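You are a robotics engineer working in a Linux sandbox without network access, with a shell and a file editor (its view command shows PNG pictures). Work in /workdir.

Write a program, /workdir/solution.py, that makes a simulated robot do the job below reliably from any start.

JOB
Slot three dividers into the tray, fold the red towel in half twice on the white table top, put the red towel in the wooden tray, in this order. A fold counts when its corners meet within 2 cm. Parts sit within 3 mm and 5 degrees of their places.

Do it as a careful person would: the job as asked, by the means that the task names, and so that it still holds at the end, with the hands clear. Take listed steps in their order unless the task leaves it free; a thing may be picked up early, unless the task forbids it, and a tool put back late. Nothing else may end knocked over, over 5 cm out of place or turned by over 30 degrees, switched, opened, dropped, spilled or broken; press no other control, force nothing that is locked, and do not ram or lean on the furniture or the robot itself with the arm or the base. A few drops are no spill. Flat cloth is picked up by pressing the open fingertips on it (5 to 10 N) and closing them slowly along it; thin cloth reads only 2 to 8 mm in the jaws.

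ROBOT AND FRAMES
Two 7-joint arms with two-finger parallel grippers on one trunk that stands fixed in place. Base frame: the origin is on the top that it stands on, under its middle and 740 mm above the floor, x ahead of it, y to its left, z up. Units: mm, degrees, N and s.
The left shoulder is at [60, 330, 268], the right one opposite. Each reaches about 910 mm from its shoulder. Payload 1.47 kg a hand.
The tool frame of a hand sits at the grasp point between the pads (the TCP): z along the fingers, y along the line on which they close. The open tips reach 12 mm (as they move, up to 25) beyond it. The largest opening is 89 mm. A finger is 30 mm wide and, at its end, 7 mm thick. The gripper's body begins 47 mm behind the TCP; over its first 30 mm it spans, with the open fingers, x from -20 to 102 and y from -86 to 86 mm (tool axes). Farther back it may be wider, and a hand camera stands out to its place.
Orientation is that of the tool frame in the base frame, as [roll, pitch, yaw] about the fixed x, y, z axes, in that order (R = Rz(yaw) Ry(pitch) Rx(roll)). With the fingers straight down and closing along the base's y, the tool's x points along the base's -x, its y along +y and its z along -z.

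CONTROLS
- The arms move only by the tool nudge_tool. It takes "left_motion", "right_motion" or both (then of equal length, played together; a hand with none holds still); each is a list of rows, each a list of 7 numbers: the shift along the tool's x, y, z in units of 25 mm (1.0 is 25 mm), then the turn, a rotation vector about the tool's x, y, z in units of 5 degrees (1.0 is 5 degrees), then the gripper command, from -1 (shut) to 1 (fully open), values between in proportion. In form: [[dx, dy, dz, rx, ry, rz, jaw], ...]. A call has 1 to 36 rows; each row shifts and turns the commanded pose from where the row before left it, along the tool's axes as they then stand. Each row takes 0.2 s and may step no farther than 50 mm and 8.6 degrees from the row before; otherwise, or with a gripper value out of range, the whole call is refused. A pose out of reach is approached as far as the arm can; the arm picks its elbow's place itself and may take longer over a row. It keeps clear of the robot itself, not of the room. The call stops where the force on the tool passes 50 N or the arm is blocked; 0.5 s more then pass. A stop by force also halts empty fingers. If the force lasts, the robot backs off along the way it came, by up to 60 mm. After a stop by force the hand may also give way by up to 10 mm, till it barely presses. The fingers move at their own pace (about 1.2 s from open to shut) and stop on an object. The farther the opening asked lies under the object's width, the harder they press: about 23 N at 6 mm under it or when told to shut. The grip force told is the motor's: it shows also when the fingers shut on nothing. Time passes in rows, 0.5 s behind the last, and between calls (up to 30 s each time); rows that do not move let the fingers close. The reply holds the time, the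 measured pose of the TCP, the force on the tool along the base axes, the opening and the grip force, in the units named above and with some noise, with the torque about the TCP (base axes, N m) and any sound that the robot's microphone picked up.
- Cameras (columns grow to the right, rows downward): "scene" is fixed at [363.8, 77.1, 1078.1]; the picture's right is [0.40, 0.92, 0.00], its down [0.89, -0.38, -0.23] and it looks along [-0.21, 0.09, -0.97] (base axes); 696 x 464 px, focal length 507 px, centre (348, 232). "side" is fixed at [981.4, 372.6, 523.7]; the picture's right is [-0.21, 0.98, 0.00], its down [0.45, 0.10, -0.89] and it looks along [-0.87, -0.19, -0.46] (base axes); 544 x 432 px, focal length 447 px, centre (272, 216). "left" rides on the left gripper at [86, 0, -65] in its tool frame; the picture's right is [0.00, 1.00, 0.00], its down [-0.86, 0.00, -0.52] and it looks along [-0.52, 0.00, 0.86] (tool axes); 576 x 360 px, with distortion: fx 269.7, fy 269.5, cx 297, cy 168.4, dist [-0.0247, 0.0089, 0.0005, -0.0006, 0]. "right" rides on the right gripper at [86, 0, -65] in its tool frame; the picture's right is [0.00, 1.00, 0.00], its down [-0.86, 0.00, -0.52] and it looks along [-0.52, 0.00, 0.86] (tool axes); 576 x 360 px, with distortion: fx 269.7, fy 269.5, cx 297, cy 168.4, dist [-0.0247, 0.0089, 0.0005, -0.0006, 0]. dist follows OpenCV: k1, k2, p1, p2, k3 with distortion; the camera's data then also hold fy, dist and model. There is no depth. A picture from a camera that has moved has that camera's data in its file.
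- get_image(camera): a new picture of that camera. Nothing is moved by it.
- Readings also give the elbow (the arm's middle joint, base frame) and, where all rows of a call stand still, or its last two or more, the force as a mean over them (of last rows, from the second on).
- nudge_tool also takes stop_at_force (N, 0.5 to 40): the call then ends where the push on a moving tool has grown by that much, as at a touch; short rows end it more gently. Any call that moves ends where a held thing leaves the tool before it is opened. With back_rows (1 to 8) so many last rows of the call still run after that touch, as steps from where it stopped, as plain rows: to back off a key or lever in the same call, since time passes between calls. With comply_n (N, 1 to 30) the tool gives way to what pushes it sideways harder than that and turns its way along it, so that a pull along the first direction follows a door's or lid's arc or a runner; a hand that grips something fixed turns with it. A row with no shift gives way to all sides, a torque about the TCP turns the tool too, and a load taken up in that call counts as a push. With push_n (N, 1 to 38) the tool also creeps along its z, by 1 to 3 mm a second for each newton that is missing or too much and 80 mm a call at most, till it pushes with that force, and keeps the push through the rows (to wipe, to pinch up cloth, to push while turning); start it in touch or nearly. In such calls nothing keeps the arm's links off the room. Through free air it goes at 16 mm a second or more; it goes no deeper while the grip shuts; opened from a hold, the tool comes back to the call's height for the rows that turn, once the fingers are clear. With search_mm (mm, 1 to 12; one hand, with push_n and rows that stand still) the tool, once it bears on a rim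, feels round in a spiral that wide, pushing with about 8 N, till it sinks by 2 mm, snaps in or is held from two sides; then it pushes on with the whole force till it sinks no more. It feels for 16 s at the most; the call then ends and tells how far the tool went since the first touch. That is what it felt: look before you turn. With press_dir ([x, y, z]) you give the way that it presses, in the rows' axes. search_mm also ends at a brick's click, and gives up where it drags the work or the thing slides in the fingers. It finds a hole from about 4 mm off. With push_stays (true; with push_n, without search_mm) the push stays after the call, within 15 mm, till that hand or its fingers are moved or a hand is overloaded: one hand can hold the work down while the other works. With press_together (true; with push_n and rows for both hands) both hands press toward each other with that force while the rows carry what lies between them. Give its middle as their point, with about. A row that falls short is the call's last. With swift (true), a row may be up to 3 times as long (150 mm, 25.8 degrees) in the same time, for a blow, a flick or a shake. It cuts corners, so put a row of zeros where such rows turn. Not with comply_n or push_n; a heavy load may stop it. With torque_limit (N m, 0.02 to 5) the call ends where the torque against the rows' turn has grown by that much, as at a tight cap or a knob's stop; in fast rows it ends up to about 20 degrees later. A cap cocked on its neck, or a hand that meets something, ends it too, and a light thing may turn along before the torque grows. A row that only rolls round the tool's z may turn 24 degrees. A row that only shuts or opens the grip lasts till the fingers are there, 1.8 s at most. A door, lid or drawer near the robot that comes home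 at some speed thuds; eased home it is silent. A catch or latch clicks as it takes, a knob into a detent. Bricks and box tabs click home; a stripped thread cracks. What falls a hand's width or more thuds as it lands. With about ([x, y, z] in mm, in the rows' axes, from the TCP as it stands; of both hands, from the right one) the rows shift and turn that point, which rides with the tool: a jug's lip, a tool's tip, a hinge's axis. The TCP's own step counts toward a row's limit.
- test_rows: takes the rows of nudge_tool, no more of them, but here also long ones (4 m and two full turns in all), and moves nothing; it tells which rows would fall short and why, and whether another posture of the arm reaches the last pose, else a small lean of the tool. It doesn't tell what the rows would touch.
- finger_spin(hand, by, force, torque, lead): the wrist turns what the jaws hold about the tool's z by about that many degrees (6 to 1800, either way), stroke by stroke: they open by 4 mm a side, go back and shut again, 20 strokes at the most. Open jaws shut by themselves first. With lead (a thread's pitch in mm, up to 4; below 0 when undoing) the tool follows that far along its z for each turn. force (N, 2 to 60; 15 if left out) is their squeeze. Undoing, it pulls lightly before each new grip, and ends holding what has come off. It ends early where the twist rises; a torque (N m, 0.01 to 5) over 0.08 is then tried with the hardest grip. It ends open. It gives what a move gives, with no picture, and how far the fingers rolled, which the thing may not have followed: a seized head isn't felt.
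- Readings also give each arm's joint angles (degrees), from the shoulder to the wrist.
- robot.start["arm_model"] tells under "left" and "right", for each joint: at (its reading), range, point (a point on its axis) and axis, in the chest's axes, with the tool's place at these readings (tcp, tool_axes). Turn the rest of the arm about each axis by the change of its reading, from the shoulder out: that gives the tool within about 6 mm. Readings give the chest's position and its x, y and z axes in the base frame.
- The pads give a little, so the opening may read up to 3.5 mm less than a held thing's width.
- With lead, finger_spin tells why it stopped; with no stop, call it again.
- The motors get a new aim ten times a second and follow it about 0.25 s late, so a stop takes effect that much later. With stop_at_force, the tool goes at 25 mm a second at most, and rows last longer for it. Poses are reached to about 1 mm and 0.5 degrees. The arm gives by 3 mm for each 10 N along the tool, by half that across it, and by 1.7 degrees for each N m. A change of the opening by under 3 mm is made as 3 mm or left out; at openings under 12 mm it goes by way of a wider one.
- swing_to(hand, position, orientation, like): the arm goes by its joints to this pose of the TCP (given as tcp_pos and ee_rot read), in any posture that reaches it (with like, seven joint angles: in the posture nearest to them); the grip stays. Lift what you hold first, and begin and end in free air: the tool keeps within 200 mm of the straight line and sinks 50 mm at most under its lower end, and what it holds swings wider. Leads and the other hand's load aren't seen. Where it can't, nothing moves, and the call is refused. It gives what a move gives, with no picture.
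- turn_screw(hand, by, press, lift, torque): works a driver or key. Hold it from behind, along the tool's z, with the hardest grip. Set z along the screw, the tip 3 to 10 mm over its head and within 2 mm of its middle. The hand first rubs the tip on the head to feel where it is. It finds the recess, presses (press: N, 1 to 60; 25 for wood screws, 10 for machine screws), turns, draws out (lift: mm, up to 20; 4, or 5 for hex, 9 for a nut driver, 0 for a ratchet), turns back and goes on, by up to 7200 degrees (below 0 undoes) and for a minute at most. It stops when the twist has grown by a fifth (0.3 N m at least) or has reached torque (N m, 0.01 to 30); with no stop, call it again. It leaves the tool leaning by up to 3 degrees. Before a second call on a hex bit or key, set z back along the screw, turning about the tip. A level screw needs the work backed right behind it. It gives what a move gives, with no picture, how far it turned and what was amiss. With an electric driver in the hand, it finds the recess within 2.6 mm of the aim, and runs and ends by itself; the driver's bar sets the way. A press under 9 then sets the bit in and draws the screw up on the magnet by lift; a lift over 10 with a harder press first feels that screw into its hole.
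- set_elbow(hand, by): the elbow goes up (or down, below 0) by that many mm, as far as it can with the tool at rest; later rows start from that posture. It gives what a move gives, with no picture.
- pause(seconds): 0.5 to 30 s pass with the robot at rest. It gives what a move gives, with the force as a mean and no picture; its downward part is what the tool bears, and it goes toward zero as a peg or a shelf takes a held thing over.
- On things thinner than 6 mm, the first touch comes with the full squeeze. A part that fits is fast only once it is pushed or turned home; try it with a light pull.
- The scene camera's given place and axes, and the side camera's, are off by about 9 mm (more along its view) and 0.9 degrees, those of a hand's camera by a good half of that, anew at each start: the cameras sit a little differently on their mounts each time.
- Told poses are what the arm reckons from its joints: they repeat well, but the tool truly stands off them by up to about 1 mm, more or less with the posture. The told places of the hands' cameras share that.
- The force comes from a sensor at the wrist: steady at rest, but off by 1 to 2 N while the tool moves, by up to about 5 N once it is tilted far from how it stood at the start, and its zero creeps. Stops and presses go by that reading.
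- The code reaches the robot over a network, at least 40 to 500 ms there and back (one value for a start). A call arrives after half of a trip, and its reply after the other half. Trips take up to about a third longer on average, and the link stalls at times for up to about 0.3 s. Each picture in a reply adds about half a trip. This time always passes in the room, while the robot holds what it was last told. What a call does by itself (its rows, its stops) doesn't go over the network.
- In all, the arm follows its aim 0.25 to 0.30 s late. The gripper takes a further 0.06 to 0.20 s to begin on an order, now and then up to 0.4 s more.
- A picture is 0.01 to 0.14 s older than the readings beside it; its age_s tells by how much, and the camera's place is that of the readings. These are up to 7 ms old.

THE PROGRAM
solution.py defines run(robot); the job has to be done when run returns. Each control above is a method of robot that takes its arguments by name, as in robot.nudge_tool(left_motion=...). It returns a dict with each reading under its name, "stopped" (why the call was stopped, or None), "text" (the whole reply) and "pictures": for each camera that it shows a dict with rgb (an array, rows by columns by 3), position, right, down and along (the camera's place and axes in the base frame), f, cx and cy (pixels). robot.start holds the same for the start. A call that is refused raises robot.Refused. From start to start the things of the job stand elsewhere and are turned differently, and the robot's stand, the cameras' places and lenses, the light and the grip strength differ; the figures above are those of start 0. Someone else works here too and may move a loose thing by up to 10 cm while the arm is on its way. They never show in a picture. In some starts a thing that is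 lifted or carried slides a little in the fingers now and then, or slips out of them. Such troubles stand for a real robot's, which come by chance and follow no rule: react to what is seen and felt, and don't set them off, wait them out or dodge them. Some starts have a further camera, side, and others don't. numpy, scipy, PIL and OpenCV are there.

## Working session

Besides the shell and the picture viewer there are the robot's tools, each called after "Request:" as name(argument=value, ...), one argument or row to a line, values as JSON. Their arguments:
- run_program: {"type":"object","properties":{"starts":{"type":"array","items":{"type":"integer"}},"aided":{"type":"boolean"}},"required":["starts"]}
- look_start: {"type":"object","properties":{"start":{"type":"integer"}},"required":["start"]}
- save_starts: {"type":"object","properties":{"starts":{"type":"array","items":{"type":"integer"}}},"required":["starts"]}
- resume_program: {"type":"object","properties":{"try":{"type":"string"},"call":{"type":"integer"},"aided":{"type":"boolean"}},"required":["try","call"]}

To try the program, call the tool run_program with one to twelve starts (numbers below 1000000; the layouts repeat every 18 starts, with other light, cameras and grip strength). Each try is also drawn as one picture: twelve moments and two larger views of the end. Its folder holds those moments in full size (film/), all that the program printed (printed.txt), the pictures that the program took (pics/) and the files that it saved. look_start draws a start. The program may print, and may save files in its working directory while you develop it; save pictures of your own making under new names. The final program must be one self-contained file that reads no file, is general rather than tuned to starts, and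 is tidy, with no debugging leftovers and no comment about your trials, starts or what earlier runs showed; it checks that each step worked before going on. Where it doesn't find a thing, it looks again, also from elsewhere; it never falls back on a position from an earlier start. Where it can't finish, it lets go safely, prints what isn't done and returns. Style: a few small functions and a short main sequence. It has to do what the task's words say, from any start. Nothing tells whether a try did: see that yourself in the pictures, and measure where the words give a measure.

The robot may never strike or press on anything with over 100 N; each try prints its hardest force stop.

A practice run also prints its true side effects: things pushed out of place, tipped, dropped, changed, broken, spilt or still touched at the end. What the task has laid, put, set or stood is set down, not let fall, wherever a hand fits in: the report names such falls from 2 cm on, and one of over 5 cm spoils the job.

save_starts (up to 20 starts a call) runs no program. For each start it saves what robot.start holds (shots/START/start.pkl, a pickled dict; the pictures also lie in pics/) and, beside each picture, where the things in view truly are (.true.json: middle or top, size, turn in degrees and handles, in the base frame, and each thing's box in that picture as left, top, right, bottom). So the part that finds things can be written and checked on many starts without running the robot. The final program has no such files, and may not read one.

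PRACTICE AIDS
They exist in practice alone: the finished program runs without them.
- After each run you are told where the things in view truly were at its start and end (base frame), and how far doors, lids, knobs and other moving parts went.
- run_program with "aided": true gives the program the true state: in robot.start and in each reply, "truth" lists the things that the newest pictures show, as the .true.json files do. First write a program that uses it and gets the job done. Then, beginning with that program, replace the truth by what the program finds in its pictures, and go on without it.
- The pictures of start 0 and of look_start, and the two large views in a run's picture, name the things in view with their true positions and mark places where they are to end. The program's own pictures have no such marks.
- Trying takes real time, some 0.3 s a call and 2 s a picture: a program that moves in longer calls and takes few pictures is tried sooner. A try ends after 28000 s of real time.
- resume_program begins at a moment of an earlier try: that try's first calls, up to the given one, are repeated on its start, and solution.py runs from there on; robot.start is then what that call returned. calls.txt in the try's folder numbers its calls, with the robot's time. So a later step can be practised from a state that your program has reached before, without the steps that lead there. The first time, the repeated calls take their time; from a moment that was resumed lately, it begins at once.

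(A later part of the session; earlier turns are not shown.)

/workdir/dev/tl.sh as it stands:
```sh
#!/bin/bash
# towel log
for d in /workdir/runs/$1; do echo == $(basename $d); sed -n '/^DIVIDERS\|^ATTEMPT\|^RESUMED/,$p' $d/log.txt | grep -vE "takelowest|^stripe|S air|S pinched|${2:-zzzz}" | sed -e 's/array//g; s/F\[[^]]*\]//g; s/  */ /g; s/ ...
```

Request:
run_program(
  starts=[0,3,8,10,13,17,4,6,7,11,14,2],
  aided=true,
)

```text
start 0: the program ran to its end; ended at 401 s after 218 calls; force stops 0; side effects: lt towel is still touched; picture: runs/111_start0/film.png
truly, at the start (base frame, mm): tray divider middle [280.0, -180.0, 30.0], turned 178.0 degrees; tray divider middle [281.0, -140.0, 30.0], turned 178.0 degrees; tray divider middle [282.0, -100.0, 30.0], turned 178.0 degrees; red towel middle [234.0, 113.0, 22.0], its own corners [[336.0, 174.0, 1.0], [249.0, 229.0, 1.0], [83.0, 60.0, 1.0], [291.0, 15.0, 1.0]], 28% lying open; white table top top [100.0, 200.0, 0.0], turned 90.0 degrees; wooden tray top [274.0, 550.0, 6.0], turned 90.0 degrees; wooden tray middle [222.0, 550.0, 20.0], turned 90.0 degrees; slotted block middle [281.0, -140.0, 11.0], turned 178.0 degrees
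truly, at the end (base frame, mm): tray divider middle [146.0, 547.0, 30.0], turned -90.0 degrees; tray divider middle [111.0, 547.0, 30.0], turned -90.0 degrees; tray divider middle [75.0, 548.0, 30.0], turned -90.0 degrees; red towel middle [199.0, 144.0, 16.0], its own corners [[194.0, 404.0, 14.0], [186.0, 264.0, 1.0], [196.0, -127.0, 80.0], [200.0, 108.0, 1.0]], 27% lying open; white table top top [100.0, 200.0, 0.0], turned 90.0 degrees; wooden tray top [276.0, 549.0, 6.0], turned 90.0 degrees; slotted block middle [281.0, -140.0, 11.0], turned 178.0 degrees; wooden tray middle [223.0, 548.0, 20.0], turned 90.0 degrees
crashed

start 3: the program ran to its end; ended at 712 s after 378 calls; force stops 0; side effects: none; picture: runs/111_start3/film.png
truly, at the start (base frame, mm): tray divider middle [258.0, -259.0, 30.0], turned 168.0 degrees; tray divider middle [267.0, -220.0, 30.0], turned 168.0 degrees; tray divider middle [275.0, -181.0, 30.0], turned 168.0 degrees; red towel middle [214.0, 59.0, 20.0], its own corners [[311.0, 133.0, 1.0], [210.0, 167.0, 1.0], [68.0, -6.0, 1.0], [228.0, -105.0, 1.0]], 30% lying open; white table top top [100.0, 200.0, 0.0], turned 90.0 degrees; wooden tray top [274.0, 550.0, 6.0], turned 90.0 degrees; slotted block middle [267.0, -220.0, 11.0], turned 168.0 degrees; wooden tray middle [222.0, 550.0, 20.0], turned 90.0 degrees
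truly, at the end (base frame, mm): tray divider middle [145.0, 551.0, 30.0], turned -90.0 degrees; tray divider middle [110.0, 550.0, 30.0], turned -90.0 degrees; tray divider middle [75.0, 550.0, 30.0], turned -90.0 degrees; red towel middle [291.0, 575.0, 26.0], its own corners [[254.0, 451.0, 12.0], [242.0, 494.0, 7.0], [342.0, 636.0, 23.0], [364.0, 649.0, 33.0]], 19% lying open; white table top top [100.0, 200.0, 0.0], turned 90.0 degrees; wooden tray top [275.0, 550.0, 6.0], turned 90.0 degrees; wooden tray middle [223.0, 550.0, 20.0], turned 90.0 degrees
crashed

start 8: the program ran to its end; ended at 607 s after 343 calls; force stops 0; side effects: none; picture: runs/111_start8/film.png
truly, at the start (base frame, mm): tray divider middle [262.0, -159.0, 30.0], turned 145.0 degrees; tray divider middle [284.0, -126.0, 30.0], turned 145.0 degrees; tray divider middle [307.0, -93.0, 30.0], turned 145.0 degrees; red towel middle [210.0, 162.0, 20.0], its own corners [[270.0, 258.0, 1.0], [165.0, 260.0, 3.0], [83.0, 53.0, 1.0], [297.0, 104.0, 1.0]], 28% lying open; white table top top [100.0, 200.0, 0.0], turned 90.0 degrees; wooden tray top [274.0, 550.0, 6.0], turned 90.0 degrees; wooden tray middle [222.0, 550.0, 20.0], turned 90.0 degrees; slotted block middle [284.0, -126.0, 11.0], turned 145.0 degrees
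truly, at the end (base frame, mm): tray divider middle [146.0, 548.0, 30.0], turned -90.0 degrees; tray divider middle [111.0, 549.0, 30.0], turned -90.0 degrees; tray divider middle [75.0, 550.0, 30.0], turned -90.0 degrees; red towel middle [283.0, 569.0, 13.0], its own corners [[399.0, 611.0, 19.0], [370.0, 647.0, 10.0], [395.0, 636.0, 10.0], [396.0, 633.0, 19.0]], 25% lying open; white table top top [100.0, 200.0, 0.0], turned 90.0 degrees; wooden tray top [275.0, 549.0, 6.0], turned 90.0 degrees; wooden tray middle [223.0, 549.0, 20.0], turned 90.0 degrees

start 10: the program ran to its end; ended at 537 s after 289 calls; force stops 0; side effects: none; picture: runs/111_start10/film.png
truly, at the start (base frame, mm): tray divider middle [296.0, -152.0, 30.0], turned 173.0 degrees; tray divider middle [301.0, -112.0, 30.0], turned 173.0 degrees; tray divider middle [306.0, -72.0, 30.0], turned 173.0 degrees; red towel middle [234.0, 74.0, 20.0], its own corners [[328.0, 141.0, 1.0], [240.0, 188.0, 23.0], [83.0, 20.0, 1.0], [293.0, -11.0, 3.0]], 26% lying open; white table top top [100.0, 200.0, 0.0], turned 90.0 degrees; wooden tray top [274.0, 550.0, 6.0], turned 90.0 degrees; wooden tray middle [222.0, 550.0, 20.0], turned 90.0 degrees; slotted block middle [301.0, -112.0, 11.0], turned 173.0 degrees
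truly, at the end (base frame, mm): tray divider middle [217.0, -177.0, 30.0], turned 99.0 degrees; tray divider middle [251.0, -230.0, 30.0], turned 100.0 degrees; tray divider middle [74.0, 549.0, 30.0], turned -90.0 degrees; red towel middle [234.0, 73.0, 20.0], its own corners [[328.0, 141.0, 1.0], [240.0, 188.0, 23.0], [83.0, 20.0, 1.0], [293.0, -11.0, 3.0]], 27% lying open; white table top top [100.0, 200.0, 0.0], turned 90.0 degrees; wooden tray top [274.0, 550.0, 6.0], turned 90.0 degrees; wooden tray middle [222.0, 550.0, 20.0], turned 90.0 degrees
Not done: slotting the dividers, folding the towel and putting it in the tray (the dividers are not all in their slots).

start 13: the program ran to its end; ended at 713 s after 374 calls; force stops 0; side effects: none; picture: runs/111_start13/film.png
truly, at the start (base frame, mm): tray divider middle [318.0, -179.0, 30.0], turned -177.0 degrees; tray divider middle [315.0, -139.0, 30.0], turned -177.0 degrees; tray divider middle [313.0, -99.0, 30.0], turned -177.0 degrees; red towel middle [181.0, 156.0, 20.0], its own corners [[283.0, 217.0, 1.0], [199.0, 269.0, 1.0], [53.0, 121.0, 1.0], [138.0, 0.0, 1.0]], 26% lying open; white table top top [100.0, 200.0, 0.0], turned 90.0 degrees; wooden tray top [274.0, 550.0, 6.0], turned 90.0 degrees; wooden tray middle [222.0, 550.0, 20.0], turned 90.0 degrees; slotted block middle [315.0, -139.0, 11.0], turned -177.0 degrees
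truly, at the end (base frame, mm): tray divider middle [144.0, 551.0, 30.0], turned -90.0 degrees; tray divider middle [109.0, 551.0, 30.0], turned -90.0 degrees; tray divider middle [74.0, 549.0, 30.0], turned -89.0 degrees; red towel middle [287.0, 577.0, 21.0], its own corners [[356.0, 648.0, 26.0], [375.0, 646.0, 18.0], [380.0, 626.0, 18.0], [382.0, 649.0, 22.0]], 21% lying open; white table top top [100.0, 200.0, 0.0], turned 90.0 degrees; wooden tray top [274.0, 550.0, 6.0], turned 90.0 degrees; wooden tray middle [222.0, 550.0, 20.0], turned 90.0 degrees
crashed

start 17: the program ran to its end; ended at 731 s after 370 calls; force stops 0; side effects: none; picture: runs/111_start17/film.png
truly, at the start (base frame, mm): tray divider middle [301.0, -268.0, 30.0], turned 165.0 degrees; tray divider middle [312.0, -229.0, 30.0], turned 165.0 degrees; tray divider middle [322.0, -191.0, 30.0], turned 165.0 degrees; red towel middle [182.0, 146.0, 20.0], its own corners [[288.0, 191.0, 1.0], [175.0, 245.0, 1.0], [37.0, 114.0, 1.0], [213.0, 84.0, 42.0]], 26% lying open; white table top top [100.0, 200.0, 0.0], turned 90.0 degrees; wooden tray top [274.0, 550.0, 6.0], turned 90.0 degrees; wooden tray middle [222.0, 550.0, 20.0], turned 90.0 degrees; slotted block middle [312.0, -229.0, 11.0], turned 165.0 degrees
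truly, at the end (base frame, mm): tray divider middle [142.0, 551.0, 30.0], turned -90.0 degrees; tray divider middle [106.0, 550.0, 30.0], turned -90.0 degrees; tray divider middle [72.0, 550.0, 30.0], turned -90.0 degrees; red towel middle [274.0, 576.0, 18.0], its own corners [[342.0, 639.0, 41.0], [375.0, 647.0, 12.0], [373.0, 632.0, 12.0], [352.0, 649.0, 39.0]], 23% lying open; white table top top [100.0, 200.0, 0.0], turned 90.0 degrees; wooden tray top [273.0, 550.0, 6.0], turned 90.0 degrees; wooden tray middle [220.0, 550.0, 20.0], turned 90.0 degrees

start 4: the program ran to its end; ended at 684 s after 347 calls; force stops 0; side effects: lt towel is still touched; picture: runs/111_start4/film.png
truly, at the start (base frame, mm): tray divider middle [161.0, 178.0, 30.0], turned -3.0 degrees; tray divider middle [159.0, 138.0, 30.0], turned -3.0 degrees; tray divider middle [157.0, 98.0, 30.0], turned -3.0 degrees; red towel middle [282.0, -118.0, 19.0], its own corners [[170.0, -180.0, 14.0], [279.0, -217.0, 1.0], [411.0, -76.0, 1.0], [257.0, 4.0, 1.0]], 23% lying open; white table top top [300.0, -200.0, 0.0], turned -90.0 degrees; wooden tray top [126.0, -550.0, 6.0], turned -90.0 degrees; wooden tray middle [178.0, -550.0, 20.0], turned -90.0 degrees; slotted block middle [159.0, 138.0, 11.0], turned -3.0 degrees
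truly, at the end (base frame, mm): tray divider middle [255.0, -548.0, 30.0], turned -90.0 degrees; tray divider middle [290.0, -549.0, 30.0], turned -90.0 degrees; tray divider middle [326.0, -548.0, 30.0], turned -90.0 degrees; red towel middle [223.0, -221.0, 25.0], its own corners [[378.0, -235.0, 1.0], [235.0, -42.0, 21.0], [257.0, -258.0, 87.0], [223.0, -363.0, 4.0]], 41% lying open; white table top top [300.0, -200.0, 0.0], turned -90.0 degrees; wooden tray top [125.0, -550.0, 6.0], turned -90.0 degrees; wooden tray middle [178.0, -549.0, 20.0], turned -90.0 degrees; slotted block middle [159.0, 138.0, 11.0], turned -3.0 degrees
crashed

start 6: the program ran to its end; ended at 728 s after 354 calls; force stops 0; side effects: none; picture: runs/111_start6/film.png
truly, at the start (base frame, mm): tray divider middle [153.0, 223.0, 30.0], turned 21.0 degrees; tray divider middle [167.0, 185.0, 30.0], turned 21.0 degrees; tray divider middle [182.0, 148.0, 30.0], turned 21.0 degrees; red towel middle [271.0, -126.0, 20.0], its own corners [[185.0, -196.0, 1.0], [287.0, -238.0, 3.0], [398.0, -54.0, 1.0], [226.0, -36.0, 1.0]], 22% lying open; white table top top [300.0, -200.0, 0.0], turned -90.0 degrees; wooden tray top [126.0, -550.0, 6.0], turned -90.0 degrees; wooden tray middle [178.0, -550.0, 20.0], turned -90.0 degrees
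truly, at the end (base frame, mm): tray divider middle [257.0, -551.0, 30.0], turned -90.0 degrees; tray divider middle [292.0, -551.0, 30.0], turned -90.0 degrees; tray divider middle [326.0, -550.0, 30.0], turned -90.0 degrees; red towel middle [129.0, -572.0, 15.0], its own corners [[243.0, -633.0, 7.0], [233.0, -637.0, 8.0], [244.0, -613.0, 12.0], [181.0, -650.0, 25.0]], 22% lying open; white table top top [300.0, -200.0, 0.0], turned -90.0 degrees; wooden tray top [126.0, -551.0, 6.0], turned -90.0 degrees; wooden tray middle [179.0, -551.0, 20.0], turned -90.0 degrees

start 7: the program ran to its end; ended at 559 s after 306 calls; force stops 0; side effects: none; picture: runs/111_start7/film.png
truly, at the start (base frame, mm): tray divider middle [302.0, 274.0, 30.0], turned -35.0 degrees; tray divider middle [279.0, 242.0, 30.0], turned -35.0 degrees; tray divider middle [256.0, 209.0, 30.0], turned -35.0 degrees; red towel middle [226.0, -143.0, 21.0], its own corners [[142.0, -225.0, 3.0], [247.0, -241.0, 1.0], [345.0, -54.0, 1.0], [189.0, 11.0, 1.0]], 26% lying open; white table top top [300.0, -200.0, 0.0], turned -90.0 degrees; wooden tray top [126.0, -550.0, 6.0], turned -90.0 degrees; wooden tray middle [178.0, -550.0, 20.0], turned -90.0 degrees
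truly, at the end (base frame, mm): tray divider middle [256.0, -549.0, 30.0], turned 90.0 degrees; tray divider middle [292.0, -548.0, 30.0], turned 90.0 degrees; tray divider middle [327.0, -549.0, 30.0], turned 90.0 degrees; red towel middle [221.0, -183.0, 3.0], its own corners [[158.0, 87.0, 5.0], [405.0, -114.0, 1.0], [199.0, -399.0, 23.0], [359.0, -258.0, 3.0]], 60% lying open; white table top top [300.0, -200.0, 0.0], turned -90.0 degrees; wooden tray top [126.0, -549.0, 6.0], turned -90.0 degrees; slotted block middle [279.0, 240.0, 11.0], turned -35.0 degrees; wooden tray middle [178.0, -549.0, 20.0], turned -90.0 degrees
crashed

start 11: the program ran to its end; ended at 675 s after 320 calls; force stops 0; side effects: none; picture: runs/111_start11/film.png
truly, at the start (base frame, mm): tray divider middle [240.0, 224.0, 30.0], turned -19.0 degrees; tray divider middle [226.0, 186.0, 30.0], turned -19.0 degrees; tray divider middle [213.0, 148.0, 30.0], turned -19.0 degrees; red towel middle [187.0, -97.0, 21.0], its own corners [[101.0, -170.0, 5.0], [229.0, -180.0, 1.0], [333.0, -39.0, 1.0], [150.0, 49.0, 1.0]], 26% lying open; white table top top [300.0, -200.0, 0.0], turned -90.0 degrees; wooden tray top [126.0, -550.0, 6.0], turned -90.0 degrees; slotted block middle [226.0, 186.0, 11.0], turned -19.0 degrees; wooden tray middle [178.0, -550.0, 20.0], turned -90.0 degrees
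truly, at the end (base frame, mm): tray divider middle [257.0, -551.0, 30.0], turned -90.0 degrees; tray divider middle [292.0, -549.0, 30.0], turned 90.0 degrees; tray divider middle [328.0, -549.0, 30.0], turned 90.0 degrees; red towel middle [133.0, -581.0, 17.0], its own corners [[194.0, -648.0, 38.0], [218.0, -631.0, 7.0], [251.0, -601.0, 13.0], [193.0, -649.0, 38.0]], 23% lying open; white table top top [300.0, -200.0, 0.0], turned -90.0 degrees; wooden tray top [126.0, -550.0, 6.0], turned -90.0 degrees; wooden tray middle [179.0, -550.0, 20.0], turned -90.0 degrees
crashed

start 14: the program ran to its end; ended at 723 s after 392 calls; force stops 0; side effects: none; picture: runs/111_start14/film.png
truly, at the start (base frame, mm): tray divider middle [76.0, 220.0, 30.0], turned 23.0 degrees; tray divider middle [92.0, 183.0, 30.0], turned 23.0 degrees; tray divider middle [107.0, 146.0, 30.0], turned 23.0 degrees; red towel middle [225.0, -77.0, 20.0], its own corners [[122.0, -147.0, 1.0], [220.0, -180.0, 4.0], [356.0, -34.0, 1.0], [181.0, 56.0, 1.0]], 29% lying open; white table top top [300.0, -200.0, 0.0], turned -90.0 degrees; wooden tray top [126.0, -550.0, 6.0], turned -90.0 degrees; wooden tray middle [178.0, -550.0, 20.0], turned -90.0 degrees
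truly, at the end (base frame, mm): tray divider middle [291.0, -548.0, 30.0], turned -90.0 degrees; tray divider middle [255.0, -548.0, 30.0], turned -90.0 degrees; tray divider middle [326.0, -549.0, 30.0], turned -90.0 degrees; red towel middle [125.0, -568.0, 12.0], its own corners [[242.0, -637.0, 16.0], [236.0, -639.0, 16.0], [239.0, -615.0, 15.0], [211.0, -645.0, 12.0]], 26% lying open; white table top top [300.0, -200.0, 0.0], turned -90.0 degrees; wooden tray top [125.0, -549.0, 6.0], turned -90.0 degrees; wooden tray middle [178.0, -549.0, 20.0], turned -90.0 degrees

start 2: the program ran to its end; ended at 720 s after 385 calls; force stops 0; side effects: none; picture: runs/111_start2/film.png
truly, at the start (base frame, mm): tray divider middle [136.0, 160.0, 30.0], turned 22.0 degrees; tray divider middle [151.0, 123.0, 30.0], turned 22.0 degrees; tray divider middle [167.0, 86.0, 30.0], turned 22.0 degrees; red towel middle [188.0, -98.0, 20.0], its own corners [[94.0, -147.0, 5.0], [196.0, -199.0, 1.0], [335.0, -49.0, 1.0], [130.0, -23.0, 3.0]], 25% lying open; white table top top [300.0, -200.0, 0.0], turned -90.0 degrees; wooden tray top [126.0, -550.0, 6.0], turned -90.0 degrees; wooden tray middle [178.0, -550.0, 20.0], turned -90.0 degrees
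truly, at the end (base frame, mm): tray divider middle [328.0, -539.0, 30.0], turned -88.0 degrees; tray divider middle [293.0, -540.0, 30.0], turned -88.0 degrees; tray divider middle [258.0, -541.0, 30.0], turned -89.0 degrees; red towel middle [136.0, -565.0, 16.0], its own corners [[256.0, -613.0, 22.0], [253.0, -616.0, 24.0], [252.0, -591.0, 19.0], [224.0, -640.0, 15.0]], 24% lying open; white table top top [300.0, -200.0, 0.0], turned -90.0 degrees; wooden tray top [127.0, -544.0, 6.0], turned -88.0 degrees; wooden tray middle [180.0, -543.0, 20.0], turned -88.0 degrees
crashed
```

```bash
cd /workdir/dev; for s in 8 13 17 3 6 14; do ./tl.sh "111_start$s" 'genexpr|^lowest|^tray|^rim|^seated| P |File|raise|\^|Traceback|S ironed|takecorner|takeedge|S taut|curtain|^ (try|fold|pack|names,|take|return)' 150; done
```

```text
== 111_start8
DIVIDERS 160.9 92
ATTEMPT 1 160.9 92
 T #19 findtip c 96 ([[270,258,1],[165,260,3],[83,53,1],[297,104,1]],0.28,69.0,'spread',277)
tip [272.7 271.8] -148.89
 S closed c 103 | l [246 254 27 31 0 0] w8.4  
length 394.01
length 502.80
flap left Corner(point=([413. ,233.4]),inward=-167.50,name=1,flaw=0.69,gap=1.47) 282.7
top 0.62
corner Corner(point=([412.8,233.1]),inward=-166.61,name=1,flaw=0.65,gap=1.25)
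 S closed c 173 | l [380 214 26 148 0 0] w2.8 | r [ 197 -103 76 -85 0 0] w1.7 
corner Corner(point=([410.5,258.4]),inward=-163.26,name=0,flaw=0.62,gap=5.47)
 S closed c 193 | l [195 302 85 85 0 0] w2.5 | r [378 241 27 -28 0 0] w2.8 
names {'right': 0,'left': 1} 194
 T #35 firstfold c 210 ([[123,-3,6],[123,312,1],[446,318,-108],[448,-3,-107]],0.75,7.0,'spread',469)
ends {'left': ([347.4,291. ]),'right': ([347.4,20. ])} -0.00 316.01
 S closed c 219 | l [345 291 26 90 0 0] w2.8 | r [344 22 27 -90 0 0] w2.5 
 T #36 double c 228 ([[501,-10,26],[517,310,24],[520,313,24],[515,-9,24]],0.05,243.0,'spread',323)
 T #37 secondfold c 237 ([[412,-10,1],[411,313,1],[411,316,3],[413,-7,3]],0.51,7.0,'spread',326)
rect [307.5 151. ] 0.54 [206.3 321.8] 0.98
 S closed c 245 | l [ 216 24 27 -180 0 2] w7.6 | r [371 29 29 1 -9 -1] w7.6 
 T #38 secondfold c 248 ([[404,10,69],[409,279,1],[410,282,3],[402,3,78]],0.44,90.0,'spread',289)
behind 0.0
 T #39 secondfold c 252 ([[402,90,57],[411,206,1],[412,209,3],[401,83,69]],0.31,79.0,'spread',142)
 T #40 secondfold c 253 ([[402,90,57],[411,206,1],[412,209,3],[401,83,69]],0.31,79.0,'spread',142)
seen {'left': ([201. ,215.9]),'right': ([410.5,210. ])} bite 36.91
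 T #41 seepacket c 263 ([[411,176,20],[412,207,1],[412,211,3],[412,206,17]],0.26,24.0,'spread',38)
packet [304.3 133.5] -2.96 [209.7 157.4] 0.98 [411.2 207.3] [-1.5 7.5] 0.87
 T #42 ironed c 271 ([[411,178,21],[411,207,1],[412,211,3],[412,206,17]],0.26,23.0,'spread',37)
 T #43 ironed c 279 ([[413,198,18],[412,208,1],[413,211,3],[413,211,12]],0.26,18.0,'spread',19)
 T #44 ironed c 286 ([[415,198,17],[412,207,1],[413,211,3],[414,211,11]],0.26,17.0,'spread',19)
 T #45 seepacket c 289 ([[415,198,17],[412,207,1],[413,211,3],[414,211,11]],0.26,17.0,'spread',19)
packet [304.7 134.8] -2.93 [209.4 161.1] 0.98 [413.8 209.7] [-1.1 10.5] 0.40
 T #46 ironed c 297 ([[414,199,17],[412,207,1],[413,210,3],[415,210,11]],0.26,17.0,'spread',18)
 T #47 seepacket c 300 ([[414,199,17],[412,207,1],[413,210,3],[415,210,11]],0.26,17.0,'spread',18)
packet [304.9 135. ] -3.17 [209.2 160.9] 0.98 [413.7 209.3] [-2.7 9.1] 0.45
 T #48 ironed c 308 ([[414,199,18],[413,208,1],[413,211,3],[415,211,11]],0.26,18.0,'spread',19)
 T #49 seepacket c 311 ([[414,199,18],[413,208,1],[413,211,3],[415,211,11]],0.26,18.0,'spread',19)
packet [305.3 135.4] -3.11 [209.5 161.5] 0.98 [414.2 209.9] [-1.2 9. ] 0.39
NEAT 1
FOLDED True 546.0 311
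NEAT 1
 S closed c 322 | l [320 92 28 -3 0 -1] w12.0 | r [ 493 -487 440 -20 0 0] w30.5 
 T #51 hanging c 326 ([[402,210,65],[376,164,29],[397,168,35],[400,189,39]],0.09,199.0,'spread',63)
 S down c 333 | l [290 517 37 0 0 0] w10.9 | r [ 493 -487 440 -20 0 0] w30.5 stopped in row 6 (left hand): the force on the tool changed 
 T #52 laid c 334 ([[399,612,20],[371,647,11],[395,637,10],[396,633,20]],0.23,37.0,'spread',45)
 T #53 seepacket c 339 ([[399,611,19],[370,647,10],[395,636,10],[396,633,19]],0.25,35.0,'spread',47)
packet [284.5 571.3] -8.64 [212.9 162.2] 0.94 [405. 641.6] [ 7.3 24.6] 1.02
NEAT 3
STOWED True 599.5 339
NEAT 3
== 111_start13
DIVIDERS 144.2 78
ATTEMPT 1 144.2 78
 T #16 findtip c 82 ([[283,217,1],[199,269,1],[53,121,1],[138,0,1]],0.26,71.0,'spread',275)
tip [284.8 247.2] -145.34
 S closed c 89 | l [259 228 28 35 0 0] w12.4  
length 414.34
length 533.86
flap left Corner(point=([388. ,209.4]),inward=-174.11,name=1,flaw=0.68,gap=0.70) 292.6
top 2.56
corner Corner(point=([376.2,109. ]),inward=-173.97,name=3,flaw=1.29,gap=1.48)
 S closed c 170 | l [281 350 260 45 0 0] w59.6 | r [ 341 115 27 -110 0 0] w2.7 
corner Corner(point=([400.8,205.9]),inward=-172.58,name=1,flaw=0.69,gap=0.0)
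 S closed c 180 | l [367 191 26 143 0 0] w4.0 | r [260 1 130 -85 0 0] w2.7 
flap right Corner(point=([411.1,100.2]),inward=173.77,name=2,flaw=0.54,gap=1.66) 372.2
top 0.80
corner Corner(point=([411.2,100.7]),inward=174.53,name=2,flaw=0.51,gap=1.60)
 S closed c 203 | l [196 346 76 85 0 0] w2.7 | r [ 377 115 27 -114 0 0] w8.4 
corner Corner(point=([428.6,128.4]),inward=165.42,name=3,flaw=0.72,gap=4.35)
 S closed c 229 | l [397 146 26 31 0 0] w2.7 | r [195 18 86 -85 0 0] w2.1 
names {'left': 3,'right': 2} 230
 T #38 firstfold c 245 ([[469,332,-81],[446,19,-108],[229,-6,3],[197,312,3]],0.68,15.0,'spread',422)
ends {'left': ([317.8,294.1]),'right': ([339.8,24.9])} 4.68 315.07
 S closed c 254 | l [324 294 26 95 0 0] w2.3 | r [345 27 26 -86 0 0] w2.3 
 T #39 double c 262 ([[537,311,29],[518,-8,24],[516,-8,30],[505,312,26]],0.06,243.0,'spread',320)
 T #40 secondfold c 271 ([[407,318,13],[415,-1,3],[408,-1,1],[407,321,2]],0.51,14.0,'spread',322)
rect [304.2 157.2] 1.22 [213.2 320.7] 0.99
 S closed c 279 | l [210 29 26 180 0 1] w7.1 | r [373 39 29 1 -10 -1] w4.8 
 T #41 secondfold c 282 ([[424,270,13],[402,-5,80],[403,8,74],[425,272,2]],0.44,94.0,'spread',288)
behind 0.0
 T #42 secondfold c 286 ([[427,201,13],[401,76,70],[402,88,64],[428,204,2]],0.3,84.0,'spread',147)
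 T #43 secondfold c 287 ([[427,201,13],[401,76,70],[402,88,64],[428,204,2]],0.3,84.0,'spread',147)
seen {'left': ([225. ,222.5]),'right': ([425.4,209.1])} bite 37.64
 T #44 seepacket c 297 ([[428,211,10],[427,211,21],[421,191,24],[427,212,2]],0.26,24.0,'spread',31)
packet [322.7 138.4] -2.72 [206. 156.8] 0.97 [427.7 208.8] [2.8 6.1] 0.86
 T #45 ironed c 305 ([[429,212,11],[427,212,20],[423,196,24],[428,212,2]],0.27,24.0,'spread',27)
 T #46 ironed c 313 ([[429,215,7],[429,219,12],[427,209,15],[428,215,2]],0.27,15.0,'spread',14)
 T #47 ironed c 320 ([[430,215,7],[430,220,11],[427,210,14],[429,215,2]],0.27,15.0,'spread',13)
 T #48 seepacket c 323 ([[430,215,7],[430,220,11],[427,210,14],[429,215,2]],0.27,15.0,'spread',13)
packet [323.3 143.3] -2.28 [205.9 157.4] 0.98 [429.2 218. ] [1.5 9. ] 0.44
 T #49 ironed c 331 ([[431,217,7],[431,222,11],[428,211,13],[429,216,2]],0.27,15.0,'spread',12)
 T #50 seepacket c 334 ([[431,217,7],[431,222,11],[428,211,13],[429,216,2]],0.27,15.0,'spread',12)
packet [323.7 144.9] -2.90 [205.4 157.7] 0.98 [429.5 219.8] [1.5 9. ] 0.48
 T #51 ironed c 342 ([[431,219,6],[432,224,10],[429,214,12],[430,218,2]],0.26,15.0,'spread',10)
 T #52 seepacket c 345 ([[431,219,6],[432,224,10],[429,214,12],[430,218,2]],0.26,15.0,'spread',10)
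packet [325. 146.2] -2.49 [205.8 157.6] 0.98 [430.5 221.8] [1.5 9. ] 0.46
NEAT 1
FOLDED True 656.5 345
NEAT 1
 S closed c 356 | l [341 104 28 -2 1 -1] w12.4 | r [ 494 -487 440 -20 0 0] w29.6 
 T #54 hanging c 360 ([[414,200,32],[415,206,33],[415,211,55],[412,156,15]],0.09,195.0,'spread',68)
 S down c 367 | l [288 518 39 0 0 0] w12.0 | r [ 494 -487 440 -20 0 0] w29.6 stopped in row 5 (left hand): the force on the tool changed 
 T #55 laid c 368 ([[358,648,27],[376,646,18],[381,627,19],[384,649,22]],0.2,74.0,'spread',32)
 T #56 seepacket c 373 ([[356,648,26],[375,646,18],[380,626,18],[382,649,22]],0.21,72.0,'spread',33)
packet [288.1 576.8] -6.53 [191.4 157.2] 0.90 [383.1 648. ] [ 0.6 22.7] 0.76
NEAT 2
STOWED True 711.8 373
NEAT 2
SETBACK it did not stay folded in the tray 711.8 373
 T #57 setback c 374 ([[356,648,26],[375,646,18],[380,626,18],[382,649,22]],0.21,72.0,'spread',33)
ATTEMPT 1.1 711.8 374
 try: f(robot)
 fold_and_stow(rig,tray)
 packet,top = fold_towel(rig,side)
 names,first = take_edge(rig,side)
 take_up(rig,side,far if attempt else None)
<run_path>.Late

== 111_start17
DIVIDERS 145.8 78
ATTEMPT 1 145.8 78
 T #16 findtip c 82 ([[288,191,1],[175,245,1],[37,114,1],[213,84,42]],0.26,67.0,'spread',262)
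tip [287.6 199.3] 171.23
 S closed c 89 | l [256 204 29 -9 0 0] w9.6  
length 380.69
length 527.10
flap left Corner(point=([407.5,203.9]),inward=-176.03,name=1,flaw=0.58,gap=2.77) 307.4
top 3.00
corner Corner(point=([413.8,67.9]),inward=173.13,name=3,flaw=0.62,gap=2.82)
 S closed c 178 | l [279 350 260 45 0 0] w59.7 | r [ 379 82 26 -116 0 0] w2.6 
corner Corner(point=([407.2,202.3]),inward=-175.57,name=1,flaw=0.58,gap=1.35)
STOP 359.3 stopped in row 12 (left hand): the held thing left the tool; the commanded pose is now the measured one
 S closed c 189 | l [374 190 26 139 0 0] w2.3 | r [261 1 131 -85 0 0] w2.3 
flap right Corner(point=([385.,77.]),inward=169.61,name=2,flaw=0.68,gap=1.69) 386.9
top 0.86
corner Corner(point=([385.1,77.2]),inward=170.59,name=2,flaw=0.59,gap=1.56)
 S closed c 209 | l [195 338 75 85 0 0] w2.3 | r [ 351 94 26 -112 0 0] w0.0 
STOP 406.2 stopped in row 3 (right hand): the held thing left the tool; the commanded pose is now the measured one
corner Corner(point=([398.1,83.8]),inward=169.40,name=2,flaw=1.01,gap=8.48)
 S closed c 219 | l [195 338 75 85 0 0] w2.3 | r [ 360 104 26 -113 0 0] w2.6 
corner Corner(point=([422.3,117.1]),inward=165.79,name=3,flaw=0.67,gap=5.65)
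 S closed c 244 | l [390 134 26 31 0 0] w4.3 | r [196 22 85 -85 0 0] w2.6 
names {'left': 3,'right': 2} 245
 T #42 firstfold c 260 ([[453,290,-72],[445,-29,-69],[163,42,14],[180,292,2]],0.7,42.0,'spread',422)
ends {'left': ([305.3,267. ]),'right': ([302.,1.])} -0.72 311.02
 S closed c 269 | l [310 267 26 89 0 0] w2.3 | r [306 2 26 -91 0 0] w3.3 
 T #43 double c 277 ([[521,310,24],[522,-12,24],[519,-7,30],[500,311,27]],0.06,242.0,'spread',323)
 T #44 secondfold c 286 ([[403,320,2],[419,-4,3],[412,-3,1],[402,322,1]],0.52,10.0,'spread',326)
rect [304.9 154.9] 2.80 [213.6 321.2] 0.98
 S closed c 294 | l [ 216 24 27 -180 0 1] w2.6 | r [376 37 29 1 -10 -1] w4.3 
 T #45 secondfold c 297 ([[430,262,2],[398,-8,70],[404,9,71],[429,263,1]],0.43,90.0,'spread',281)
behind 28.0
 T #46 secondfold c 301 ([[437,190,2],[396,72,58],[404,89,60],[436,192,1]],0.28,80.0,'spread',138)
 T #47 secondfold c 302 ([[437,190,2],[396,72,59],[404,89,61],[436,192,1]],0.28,80.0,'spread',139)
seen {'left': ([219.7,213. ]),'right': ([435. ,193.1])} bite 37.73
 T #48 seepacket c 312 ([[437,204,3],[437,205,11],[428,141,10],[436,204,1]],0.26,36.0,'spread',64)
packet [327.4 133.4] -3.89 [208.3 155. ] 0.96 [437. 203.7] [5.9 3.2] 1.64
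 T #49 ironed c 320 ([[441,214,3],[438,220,10],[431,209,16],[440,214,1]],0.26,26.0,'spread',18)
 T #50 ironed c 328 ([[442,215,3],[440,222,6],[434,213,13],[441,215,1]],0.26,23.0,'spread',14)
 T #51 ironed c 335 ([[443,215,3],[441,221,6],[435,212,12],[442,214,1]],0.26,23.0,'spread',13)
 T #52 seepacket c 338 ([[443,215,3],[441,221,6],[435,212,12],[442,214,1]],0.26,23.0,'spread',13)
packet [326.6 155.4] -8.14 [208. 158.6] 0.97 [441.4 219.6] [5.7 7.7] 0.49
NEAT 1
FOLDED True 668.0 338
NEAT 1
 S closed c 349 | l [337 112 28 -8 1 -1] w13.2 | r [ 493 -487 440 -20 0 0] w30.0 
 T #54 hanging c 353 ([[386,176,4],[405,191,29],[397,200,49],[389,170,2]],0.1,197.0,'spread',56)
 S down c 360 | l [286 518 36 0 0 0] w12.9 | r [ 493 -487 440 -20 0 0] w30.0 stopped in row 6 (left hand): the force on the tool changed 
 T #55 laid c 361 ([[342,641,48],[374,649,18],[371,637,14],[353,648,45]],0.2,58.0,'spread',44)
 T #56 seepacket c 366 ([[342,639,41],[375,647,12],[373,632,12],[352,649,39]],0.23,52.0,'spread',44)
packet [274.8 574.9] 1.31 [199.1 155.7] 0.92 [372.9 649. ] [ 1.5 16.5] 0.60
NEAT 1.6
STOWED True 722.7 366
NEAT 1.6
== 111_start3
DIVIDERS 151.9 80
ATTEMPT 1 151.9 80
 T #16 findtip c 84 ([[311,133,1],[210,167,1],[68,-6,1],[228,-105,1]],0.3,72.0,'spread',279)
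tip [310.7 162.8] -144.91
 S closed c 91 | l [285 143 26 35 0 0] w12.4  
length 399.97
length 517.16
flap left Corner(point=([375.1,219.3]),inward=-169.12,name=1,flaw=1.29,gap=3.43) 292.2
top 2.70
corner Corner(point=([405.4,78.8]),inward=176.77,name=3,flaw=0.78,gap=15.77)
 S closed c 172 | l [279 350 260 45 0 0] w59.9 | r [ 361 91 27 -113 0 0] w2.4 
corner Corner(point=([377.1,217.9]),inward=-169.33,name=1,flaw=0.62,gap=3.09)
 S closed c 182 | l [344 202 26 144 0 0] w2.4 | r [261 0 130 -85 0 0] w2.4 
flap right Corner(point=([413.6,96. ]),inward=173.74,name=2,flaw=0.57,gap=0.0) 372.2
top 0.49
corner Corner(point=([413.8,96.5]),inward=173.71,name=2,flaw=0.58,gap=0.0)
 S closed c 207 | l [196 352 75 85 0 0] w2.4 | r [ 379 111 27 -114 0 0] w8.4 
corner Corner(point=([426.2,105.8]),inward=164.56,name=3,flaw=0.73,gap=4.30)
 S closed c 232 | l [394 123 26 30 0 0] w2.4 | r [196 18 85 -85 0 0] w1.9 
names {'left': 3,'right': 2} 233
 T #38 firstfold c 248 ([[466,339,-82],[448,25,-108],[232,-1,6],[191,296,2]],0.68,13.0,'spread',422)
ends {'left': ([318.8,299.1]),'right': ([341.7,28. ])} 4.82 317.05
 S closed c 257 | l [325 299 26 95 0 0] w2.4 | r [346 30 26 -86 0 0] w2.4 
 T #39 double c 266 ([[531,309,23],[520,-8,24],[512,-8,27],[495,292,37]],0.05,242.0,'spread',317)
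 T #40 secondfold c 275 ([[405,318,7],[412,-2,5],[408,-2,1],[401,317,1]],0.51,13.0,'spread',320)
rect [303.8 154.9] 1.39 [211.9 321. ] 0.98
 S closed c 283 | l [ 211 27 27 -180 0 2] w6.5 | r [372 37 28 1 -10 -1] w6.5 
 T #41 secondfold c 286 ([[424,266,9],[396,-4,84],[401,7,76],[419,268,1]],0.43,96.0,'spread',285)
behind 1.38
 T #42 secondfold c 290 ([[431,193,9],[396,76,73],[400,88,65],[426,196,1]],0.3,86.0,'spread',143)
 T #43 secondfold c 291 ([[431,193,9],[396,76,73],[401,87,65],[426,196,1]],0.3,85.0,'spread',143)
seen {'left': ([212.,215.]),'right': ([427.7,200.1])} bite 37.87
 T #44 seepacket c 301 ([[431,195,3],[426,203,14],[424,173,22],[427,197,1]],0.26,24.0,'spread',32)
packet [321.3 129.3] -4.85 [205.2 154.8] 0.97 [431.2 200.4] [ 4.1 10.7] 1.17
 T #45 ironed c 309 ([[431,195,3],[426,204,14],[424,175,22],[426,198,1]],0.26,22.0,'spread',31)
 T #46 ironed c 317 ([[433,193,3],[429,204,9],[428,187,17],[428,196,1]],0.26,21.0,'spread',18)
 T #47 ironed c 324 ([[433,193,3],[429,204,8],[428,190,13],[428,196,1]],0.26,21.0,'spread',14)
 T #48 seepacket c 327 ([[433,193,3],[429,204,8],[428,190,13],[428,196,1]],0.26,21.0,'spread',14)
packet [322.3 130.9] -5.71 [204.5 158.6] 0.98 [432.8 201.4] [ 0.5 13.5] 0.39
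 T #49 ironed c 335 ([[434,193,3],[430,204,7],[429,190,12],[429,195,1]],0.26,21.0,'spread',14)
 T #50 seepacket c 338 ([[434,193,3],[430,204,7],[429,190,12],[429,195,1]],0.26,21.0,'spread',14)
packet [323. 131.8] -7.11 [204. 158.1] 0.98 [434.1 201.2] [ 1.5 13.5] 0.47
 T #51 ironed c 346 ([[434,193,3],[431,204,7],[430,190,12],[430,195,1]],0.26,21.0,'spread',14)
 T #52 seepacket c 349 ([[434,193,3],[431,204,7],[430,190,12],[430,195,1]],0.26,21.0,'spread',14)
packet [323.1 131.7] -7.21 [204.4 158.1] 0.98 [434.7 201.1] [ 1.5 13.5] 0.46
NEAT 1.3
FOLDED True 656.0 349
NEAT 1.3
 S closed c 360 | l [334 89 29 -7 0 -1] w10.8 | r [ 493 -487 440 -20 0 0] w30.0 
 T #54 hanging c 364 ([[415,169,1],[406,169,3],[393,171,45],[390,112,20]],0.11,195.0,'spread',65)
 S down c 371 | l [291 518 45 0 0 0] w2.4 | r [ 493 -487 440 -20 0 0] w30.0 stopped in row 4 (left hand): the force on the tool changed 
 T #55 laid c 372 ([[254,451,15],[241,494,8],[341,634,27],[363,649,33]],0.17,81.0,'spread',226)
 T #56 seepacket c 377 ([[254,451,12],[242,494,7],[342,636,23],[364,649,33]],0.19,83.0,'spread',227)
packet [292.3 562.5] 3.57 [159.6 175.7] 0.84 [365.6 654.2] [11.6 5.6] 2.05
NEAT 99
STOWED False 710.5 377
NEAT 99
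SETBACK it did not stay folded in the tray 710.5 377
 T #57 setback c 378 ([[254,451,12],[242,494,7],[342,636,23],[364,649,33]],0.19,83.0,'spread',227)
ATTEMPT 1.1 710.5 378
 try: f(robot)
 fold_and_stow(rig,tray)
 packet,top = fold_towel(rig,side)
 names,first = take_edge(rig,side)
 take_up(rig,side,far if attempt else None)
<run_path>.Late

== 111_start6
DIVIDERS 185.3 95
ATTEMPT 1 185.3 95
 T #20 findtip c 99 ([[185,-196,1],[287,-238,3],[398,-54,1],[226,-36,1]],0.22,66.0,'spread',255)
tip [409.8 -82.3] 170.93
 S closed c 106  | r [378 -77 26 -9 0 0] w12.1 
length 463.14
length 527.25
flap right Corner(point=([ 385.4,-234.2]),inward=167.41,name=3,flaw=0.62,gap=2.82) 338.8
top 0.62
corner Corner(point=([ 385.6,-233.8]),inward=167.40,name=3,flaw=0.60,gap=2.82)
 S closed c 184 | l [195 117 75 85 0 0] w1.6 | r [ 352 -216 26 -147 0 0] w2.7 
corner Corner(point=([ 416.8,-247. ]),inward=165.49,name=2,flaw=0.65,gap=1.82)
 S closed c 205 | l [ 384 -231 26 30 0 0] w4.7 | r [ 195 -306 84 -85 0 0] w2.7 
names {'left': 2,'right': 3} 206
 T #39 firstfold c 222 ([[478,-304,2],[496,-7,1],[200,16,2],[123,-284,1]],0.81,27.0,'spread',464)
ends {'left': ([332.4,-13. ]),'right': ([ 333.,-281.])} 0.12 313.00
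 S closed c 231 | l [338 -14 26 90 0 0] w2.3 | r [ 338 -280 26 -90 0 0] w2.3 
 T #40 double c 239 ([[516,-315,27],[533,-4,37],[513,11,23],[515,-313,24]],0.06,242.0,'spread',326)
 T #41 secondfold c 248 ([[405,-322,1],[404,-11,17],[412,5,1],[400,-322,1]],0.5,18.0,'spread',327)
rect [ 305.5 -155.2] -2.18 [216.3 320.9] 0.98
 S closed c 256 | l [376 -35 29 -1 -10 1] w5.9 | r [ 213 -26 27 -180 0 -2] w12.5 
 T #42 secondfold c 259 ([[415,-283,1],[391,2,88],[403,-7,74],[410,-283,1]],0.44,94.0,'spread',298)
behind 0.0
 T #43 secondfold c 263 ([[423,-212,1],[391,-79,78],[404,-88,64],[418,-212,1]],0.31,83.0,'spread',156)
 T #44 secondfold c 264 ([[423,-212,1],[391,-79,78],[404,-88,64],[418,-212,1]],0.31,84.0,'spread',156)
seen {'right': ([ 219. ,-226.8]),'left': ([ 424.9,-214.3])} bite 37.92
 T #45 seepacket c 274 ([[425,-215,1],[416,-212,5],[420,-183,22],[420,-215,1]],0.26,22.0,'spread',38)
packet [ 322.8 -138. ] 2.79 [206.6 155.5] 0.97 [ 429.5 -210.8] [7. 8.] 1.06
 T #46 ironed c 282 ([[424,-215,1],[415,-212,5],[420,-183,22],[419,-216,1]],0.27,22.0,'spread',39)
 T #47 ironed c 290 ([[425,-216,1],[423,-216,3],[423,-204,13],[419,-216,1]],0.27,16.0,'spread',17)
 T #48 ironed c 297 ([[425,-215,1],[424,-215,3],[425,-203,13],[419,-215,1]],0.27,16.0,'spread',18)
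 T #49 seepacket c 300 ([[425,-215,1],[424,-215,3],[425,-203,13],[419,-215,1]],0.27,16.0,'spread',18)
packet [ 323.4 -138.2] 2.95 [204.9 156.3] 0.97 [ 428.8 -211.1] [3. 9.] 0.52
 T #50 ironed c 308 ([[426,-214,1],[424,-214,3],[425,-202,14],[420,-214,1]],0.27,16.0,'spread',18)
 T #51 seepacket c 311 ([[426,-214,1],[424,-214,3],[425,-202,14],[420,-214,1]],0.27,16.0,'spread',18)
packet [ 323.1 -137.7] 3.44 [205.2 156.5] 0.97 [ 429. -210.6] [ 1.5 10.5] 0.51
 T #52 ironed c 319 ([[427,-213,1],[425,-213,3],[426,-200,15],[421,-213,1]],0.27,16.0,'spread',19)
 T #53 seepacket c 322 ([[427,-213,1],[425,-213,3],[426,-200,15],[421,-213,1]],0.27,16.0,'spread',19)
packet [ 323.1 -136.7] 3.96 [205.1 156.1] 0.98 [ 430.5 -208.7] [ 3. 10.5] 0.47
NEAT 1
FOLDED True 659.7 322
NEAT 1
 S closed c 333 | l [492 487 440 20 0 0] w30.0 | r [338 -96 29 4 0 1] w10.5 
 T #55 hanging c 337 ([[432,-192,50],[425,-194,49],[422,-223,73],[372,-154,23]],0.09,196.0,'spread',98)
 S down c 344 | l [492 487 440 20 0 0] w30.0 | r [ 143 -520 37 0 0 0] w9.4 stopped in row 6 (right hand): the force on the tool changed
 T #56 laid c 345 ([[243,-635,7],[233,-638,8],[244,-613,12],[184,-650,23]],0.21,40.0,'spread',71)
ELBOW nudge_tool right [-193.2,-258.9,409.2] [-23,-69,-43,171,-39,78,-30]
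ELBOW nudge_tool right [-193.0,-260.0,408.9] [-23,-68,-43,171,-39,78,-30]
 T #57 seepacket c 350 ([[243,-633,7],[233,-637,8],[244,-613,12],[181,-650,25]],0.22,36.0,'spread',74)
packet [ 138. -573.3] 2.35 [201.3 155.5] 0.91 [ 245.1 -638.5] [ 2.5 23.9] 0.44
NEAT 2
STOWED True 719.2 350
NEAT 2
== 111_start14
DIVIDERS 245.2 128
ATTEMPT 1 245.2 128
 T #22 findtip c 132 ([[122,-147,1],[220,-180,4],[356,-34,1],[181,56,1]],0.29,67.0,'spread',259)
tip [372.9 -60.3] 167.54
 S closed c 139  | r [342 -52 26 -12 0 0] w2.9 
length 482.19
length 524.45
flap right Corner(point=([ 375.1,-187.5]),inward=179.66,name=3,flaw=0.57,gap=15.57) 387.5
top 0.72
corner Corner(point=([ 375.1,-187.7]),inward=179.87,name=3,flaw=0.60,gap=15.56)
 S closed c 217 | l [195 116 76 85 0 0] w2.0 | r [ 330 -179 26 -135 0 0] w2.9 
corner Corner(point=([ 381.7,-234.5]),inward=170.13,name=2,flaw=0.58,gap=2.82)
 S closed c 244 | l [ 348 -222 26 35 0 0] w2.9 | r [ 194 -305 85 -85 0 0] w2.9 
names {'left': 2,'right': 3} 245
 T #41 firstfold c 260 ([[502,-326,7],[488,-7,1],[185,-2,23],[162,-306,1]],0.84,32.0,'spread',453)
ends {'left': ([331.9,-24. ]),'right': ([ 329.5,-292. ])} -0.51 313.02
 S closed c 269 | l [338 -26 26 90 0 0] w2.9 | r [ 336 -292 26 -90 0 0] w2.4 
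 T #42 double c 277 ([[528,-313,25],[512,8,26],[504,10,27],[520,-303,33]],0.06,243.0,'spread',323)
 T #43 secondfold c 286 ([[406,-319,22],[417,2,1],[411,3,1],[390,-309,12]],0.5,22.0,'spread',322)
rect [ 304.2 -156.1] -1.86 [217.1 320.6] 0.98
 S closed c 294 | l [374 -36 28 -1 -10 1] w7.7 | r [ 210 -27 26 -180 -1 -1] w7.3 
 T #44 secondfold c 297 ([[414,-278,21],[400,-4,98],[407,0,65],[398,-269,11]],0.44,98.0,'spread',284)
behind 0.0
 T #45 secondfold c 301 ([[421,-204,21],[401,-83,87],[407,-78,54],[404,-195,12]],0.3,87.0,'spread',139)
 T #46 secondfold c 302 ([[421,-204,21],[401,-83,87],[407,-78,54],[404,-195,12]],0.3,87.0,'spread',139)
seen {'right': ([ 220.7,-221.5]),'left': ([ 417.3,-219.9])} bite 37.77
 T #47 seepacket c 312 ([[423,-213,19],[416,-216,20],[412,-194,31],[406,-203,11]],0.27,31.0,'spread',25)
packet [ 316.7 -140.5] 1.15 [208.6 156.7] 0.97 [ 421.6 -216.8] [6. 9.] 1.06
 T #48 ironed c 320 ([[423,-213,19],[417,-217,19],[413,-197,30],[406,-203,11]],0.27,30.0,'spread',23)
 T #49 ironed c 328 ([[426,-215,12],[423,-220,12],[420,-210,13],[405,-204,5]],0.27,17.0,'spread',25)
 T #50 ironed c 335 ([[426,-218,9],[423,-222,10],[419,-211,13],[404,-204,4]],0.26,17.0,'spread',26)
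 T #51 seepacket c 338 ([[426,-218,9],[423,-222,10],[419,-211,13],[404,-204,4]],0.26,17.0,'spread',26)
packet [ 318.4 -143.7] 0.41 [206.7 157.4] 0.98 [ 423.1 -221.6] [ 4.9 10.3] 0.51
 T #52 ironed c 346 ([[427,-220,8],[424,-224,8],[420,-213,12],[405,-205,3]],0.26,16.0,'spread',27)
 T #53 seepacket c 349 ([[427,-220,8],[424,-224,8],[420,-213,12],[405,-205,3]],0.26,16.0,'spread',27)
packet [ 320.1 -144.8] 0.40 [206.1 157. ] 0.98 [ 424.1 -222.9] [ 3.4 10.4] 0.49
 T #54 ironed c 357 ([[426,-221,8],[424,-224,8],[420,-214,11],[404,-206,3]],0.26,16.0,'spread',27)
 T #55 seepacket c 360 ([[426,-221,8],[424,-224,8],[420,-214,11],[404,-206,3]],0.26,16.0,'spread',27)
packet [ 319.4 -144.6] 0.41 [206.6 157.3] 0.98 [ 423.1 -222.9] [ 3.4 10.4] 0.46
NEAT 1
FOLDED True 662.9 360
NEAT 1
 S closed c 371 | l [492 487 440 20 0 0] w29.9 | r [ 336 -103 28 1 0 1] w13.2 
 T #57 hanging c 375 ([[401,-216,37],[409,-222,40],[413,-234,67],[389,-193,44]],0.09,194.0,'spread',52)
ELBOW nudge_tool right [-166.1,-305.0,460.1] [-18,-53,-64,168,-57,59,-31]
ELBOW nudge_tool right [-165.8,-278.9,455.1] [-24,-55,-62,176,-60,57,-28]
 S down c 382 | l [492 487 440 20 0 0] w29.9 | r [ 139 -517 34 1 0 0] w12.8 stopped in row 7 (right hand): the force on the tool changed
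 T #58 laid c 383 ([[242,-638,16],[237,-640,16],[239,-617,15],[211,-646,12]],0.23,54.0,'spread',40)
ELBOW nudge_tool right [-162.1,-274.1,458.1] [-26,-53,-65,180,-65,54,-26]
ELBOW nudge_tool right [-198.1,-258.1,398.9] [-23,-71,-43,171,-40,79,-30]
ELBOW nudge_tool right [-198.0,-259.2,399.1] [-23,-71,-43,171,-40,79,-30]
 T #59 seepacket c 388 ([[242,-637,16],[236,-639,16],[239,-615,15],[211,-645,12]],0.26,53.0,'spread',41)
packet [ 128.5 -567.4] 5.36 [209.3 161.3] 0.97 [ 241.8 -641.6] [ 4.5 24. ] 0.87
NEAT 3
STOWED True 715.7 388
NEAT 3
```

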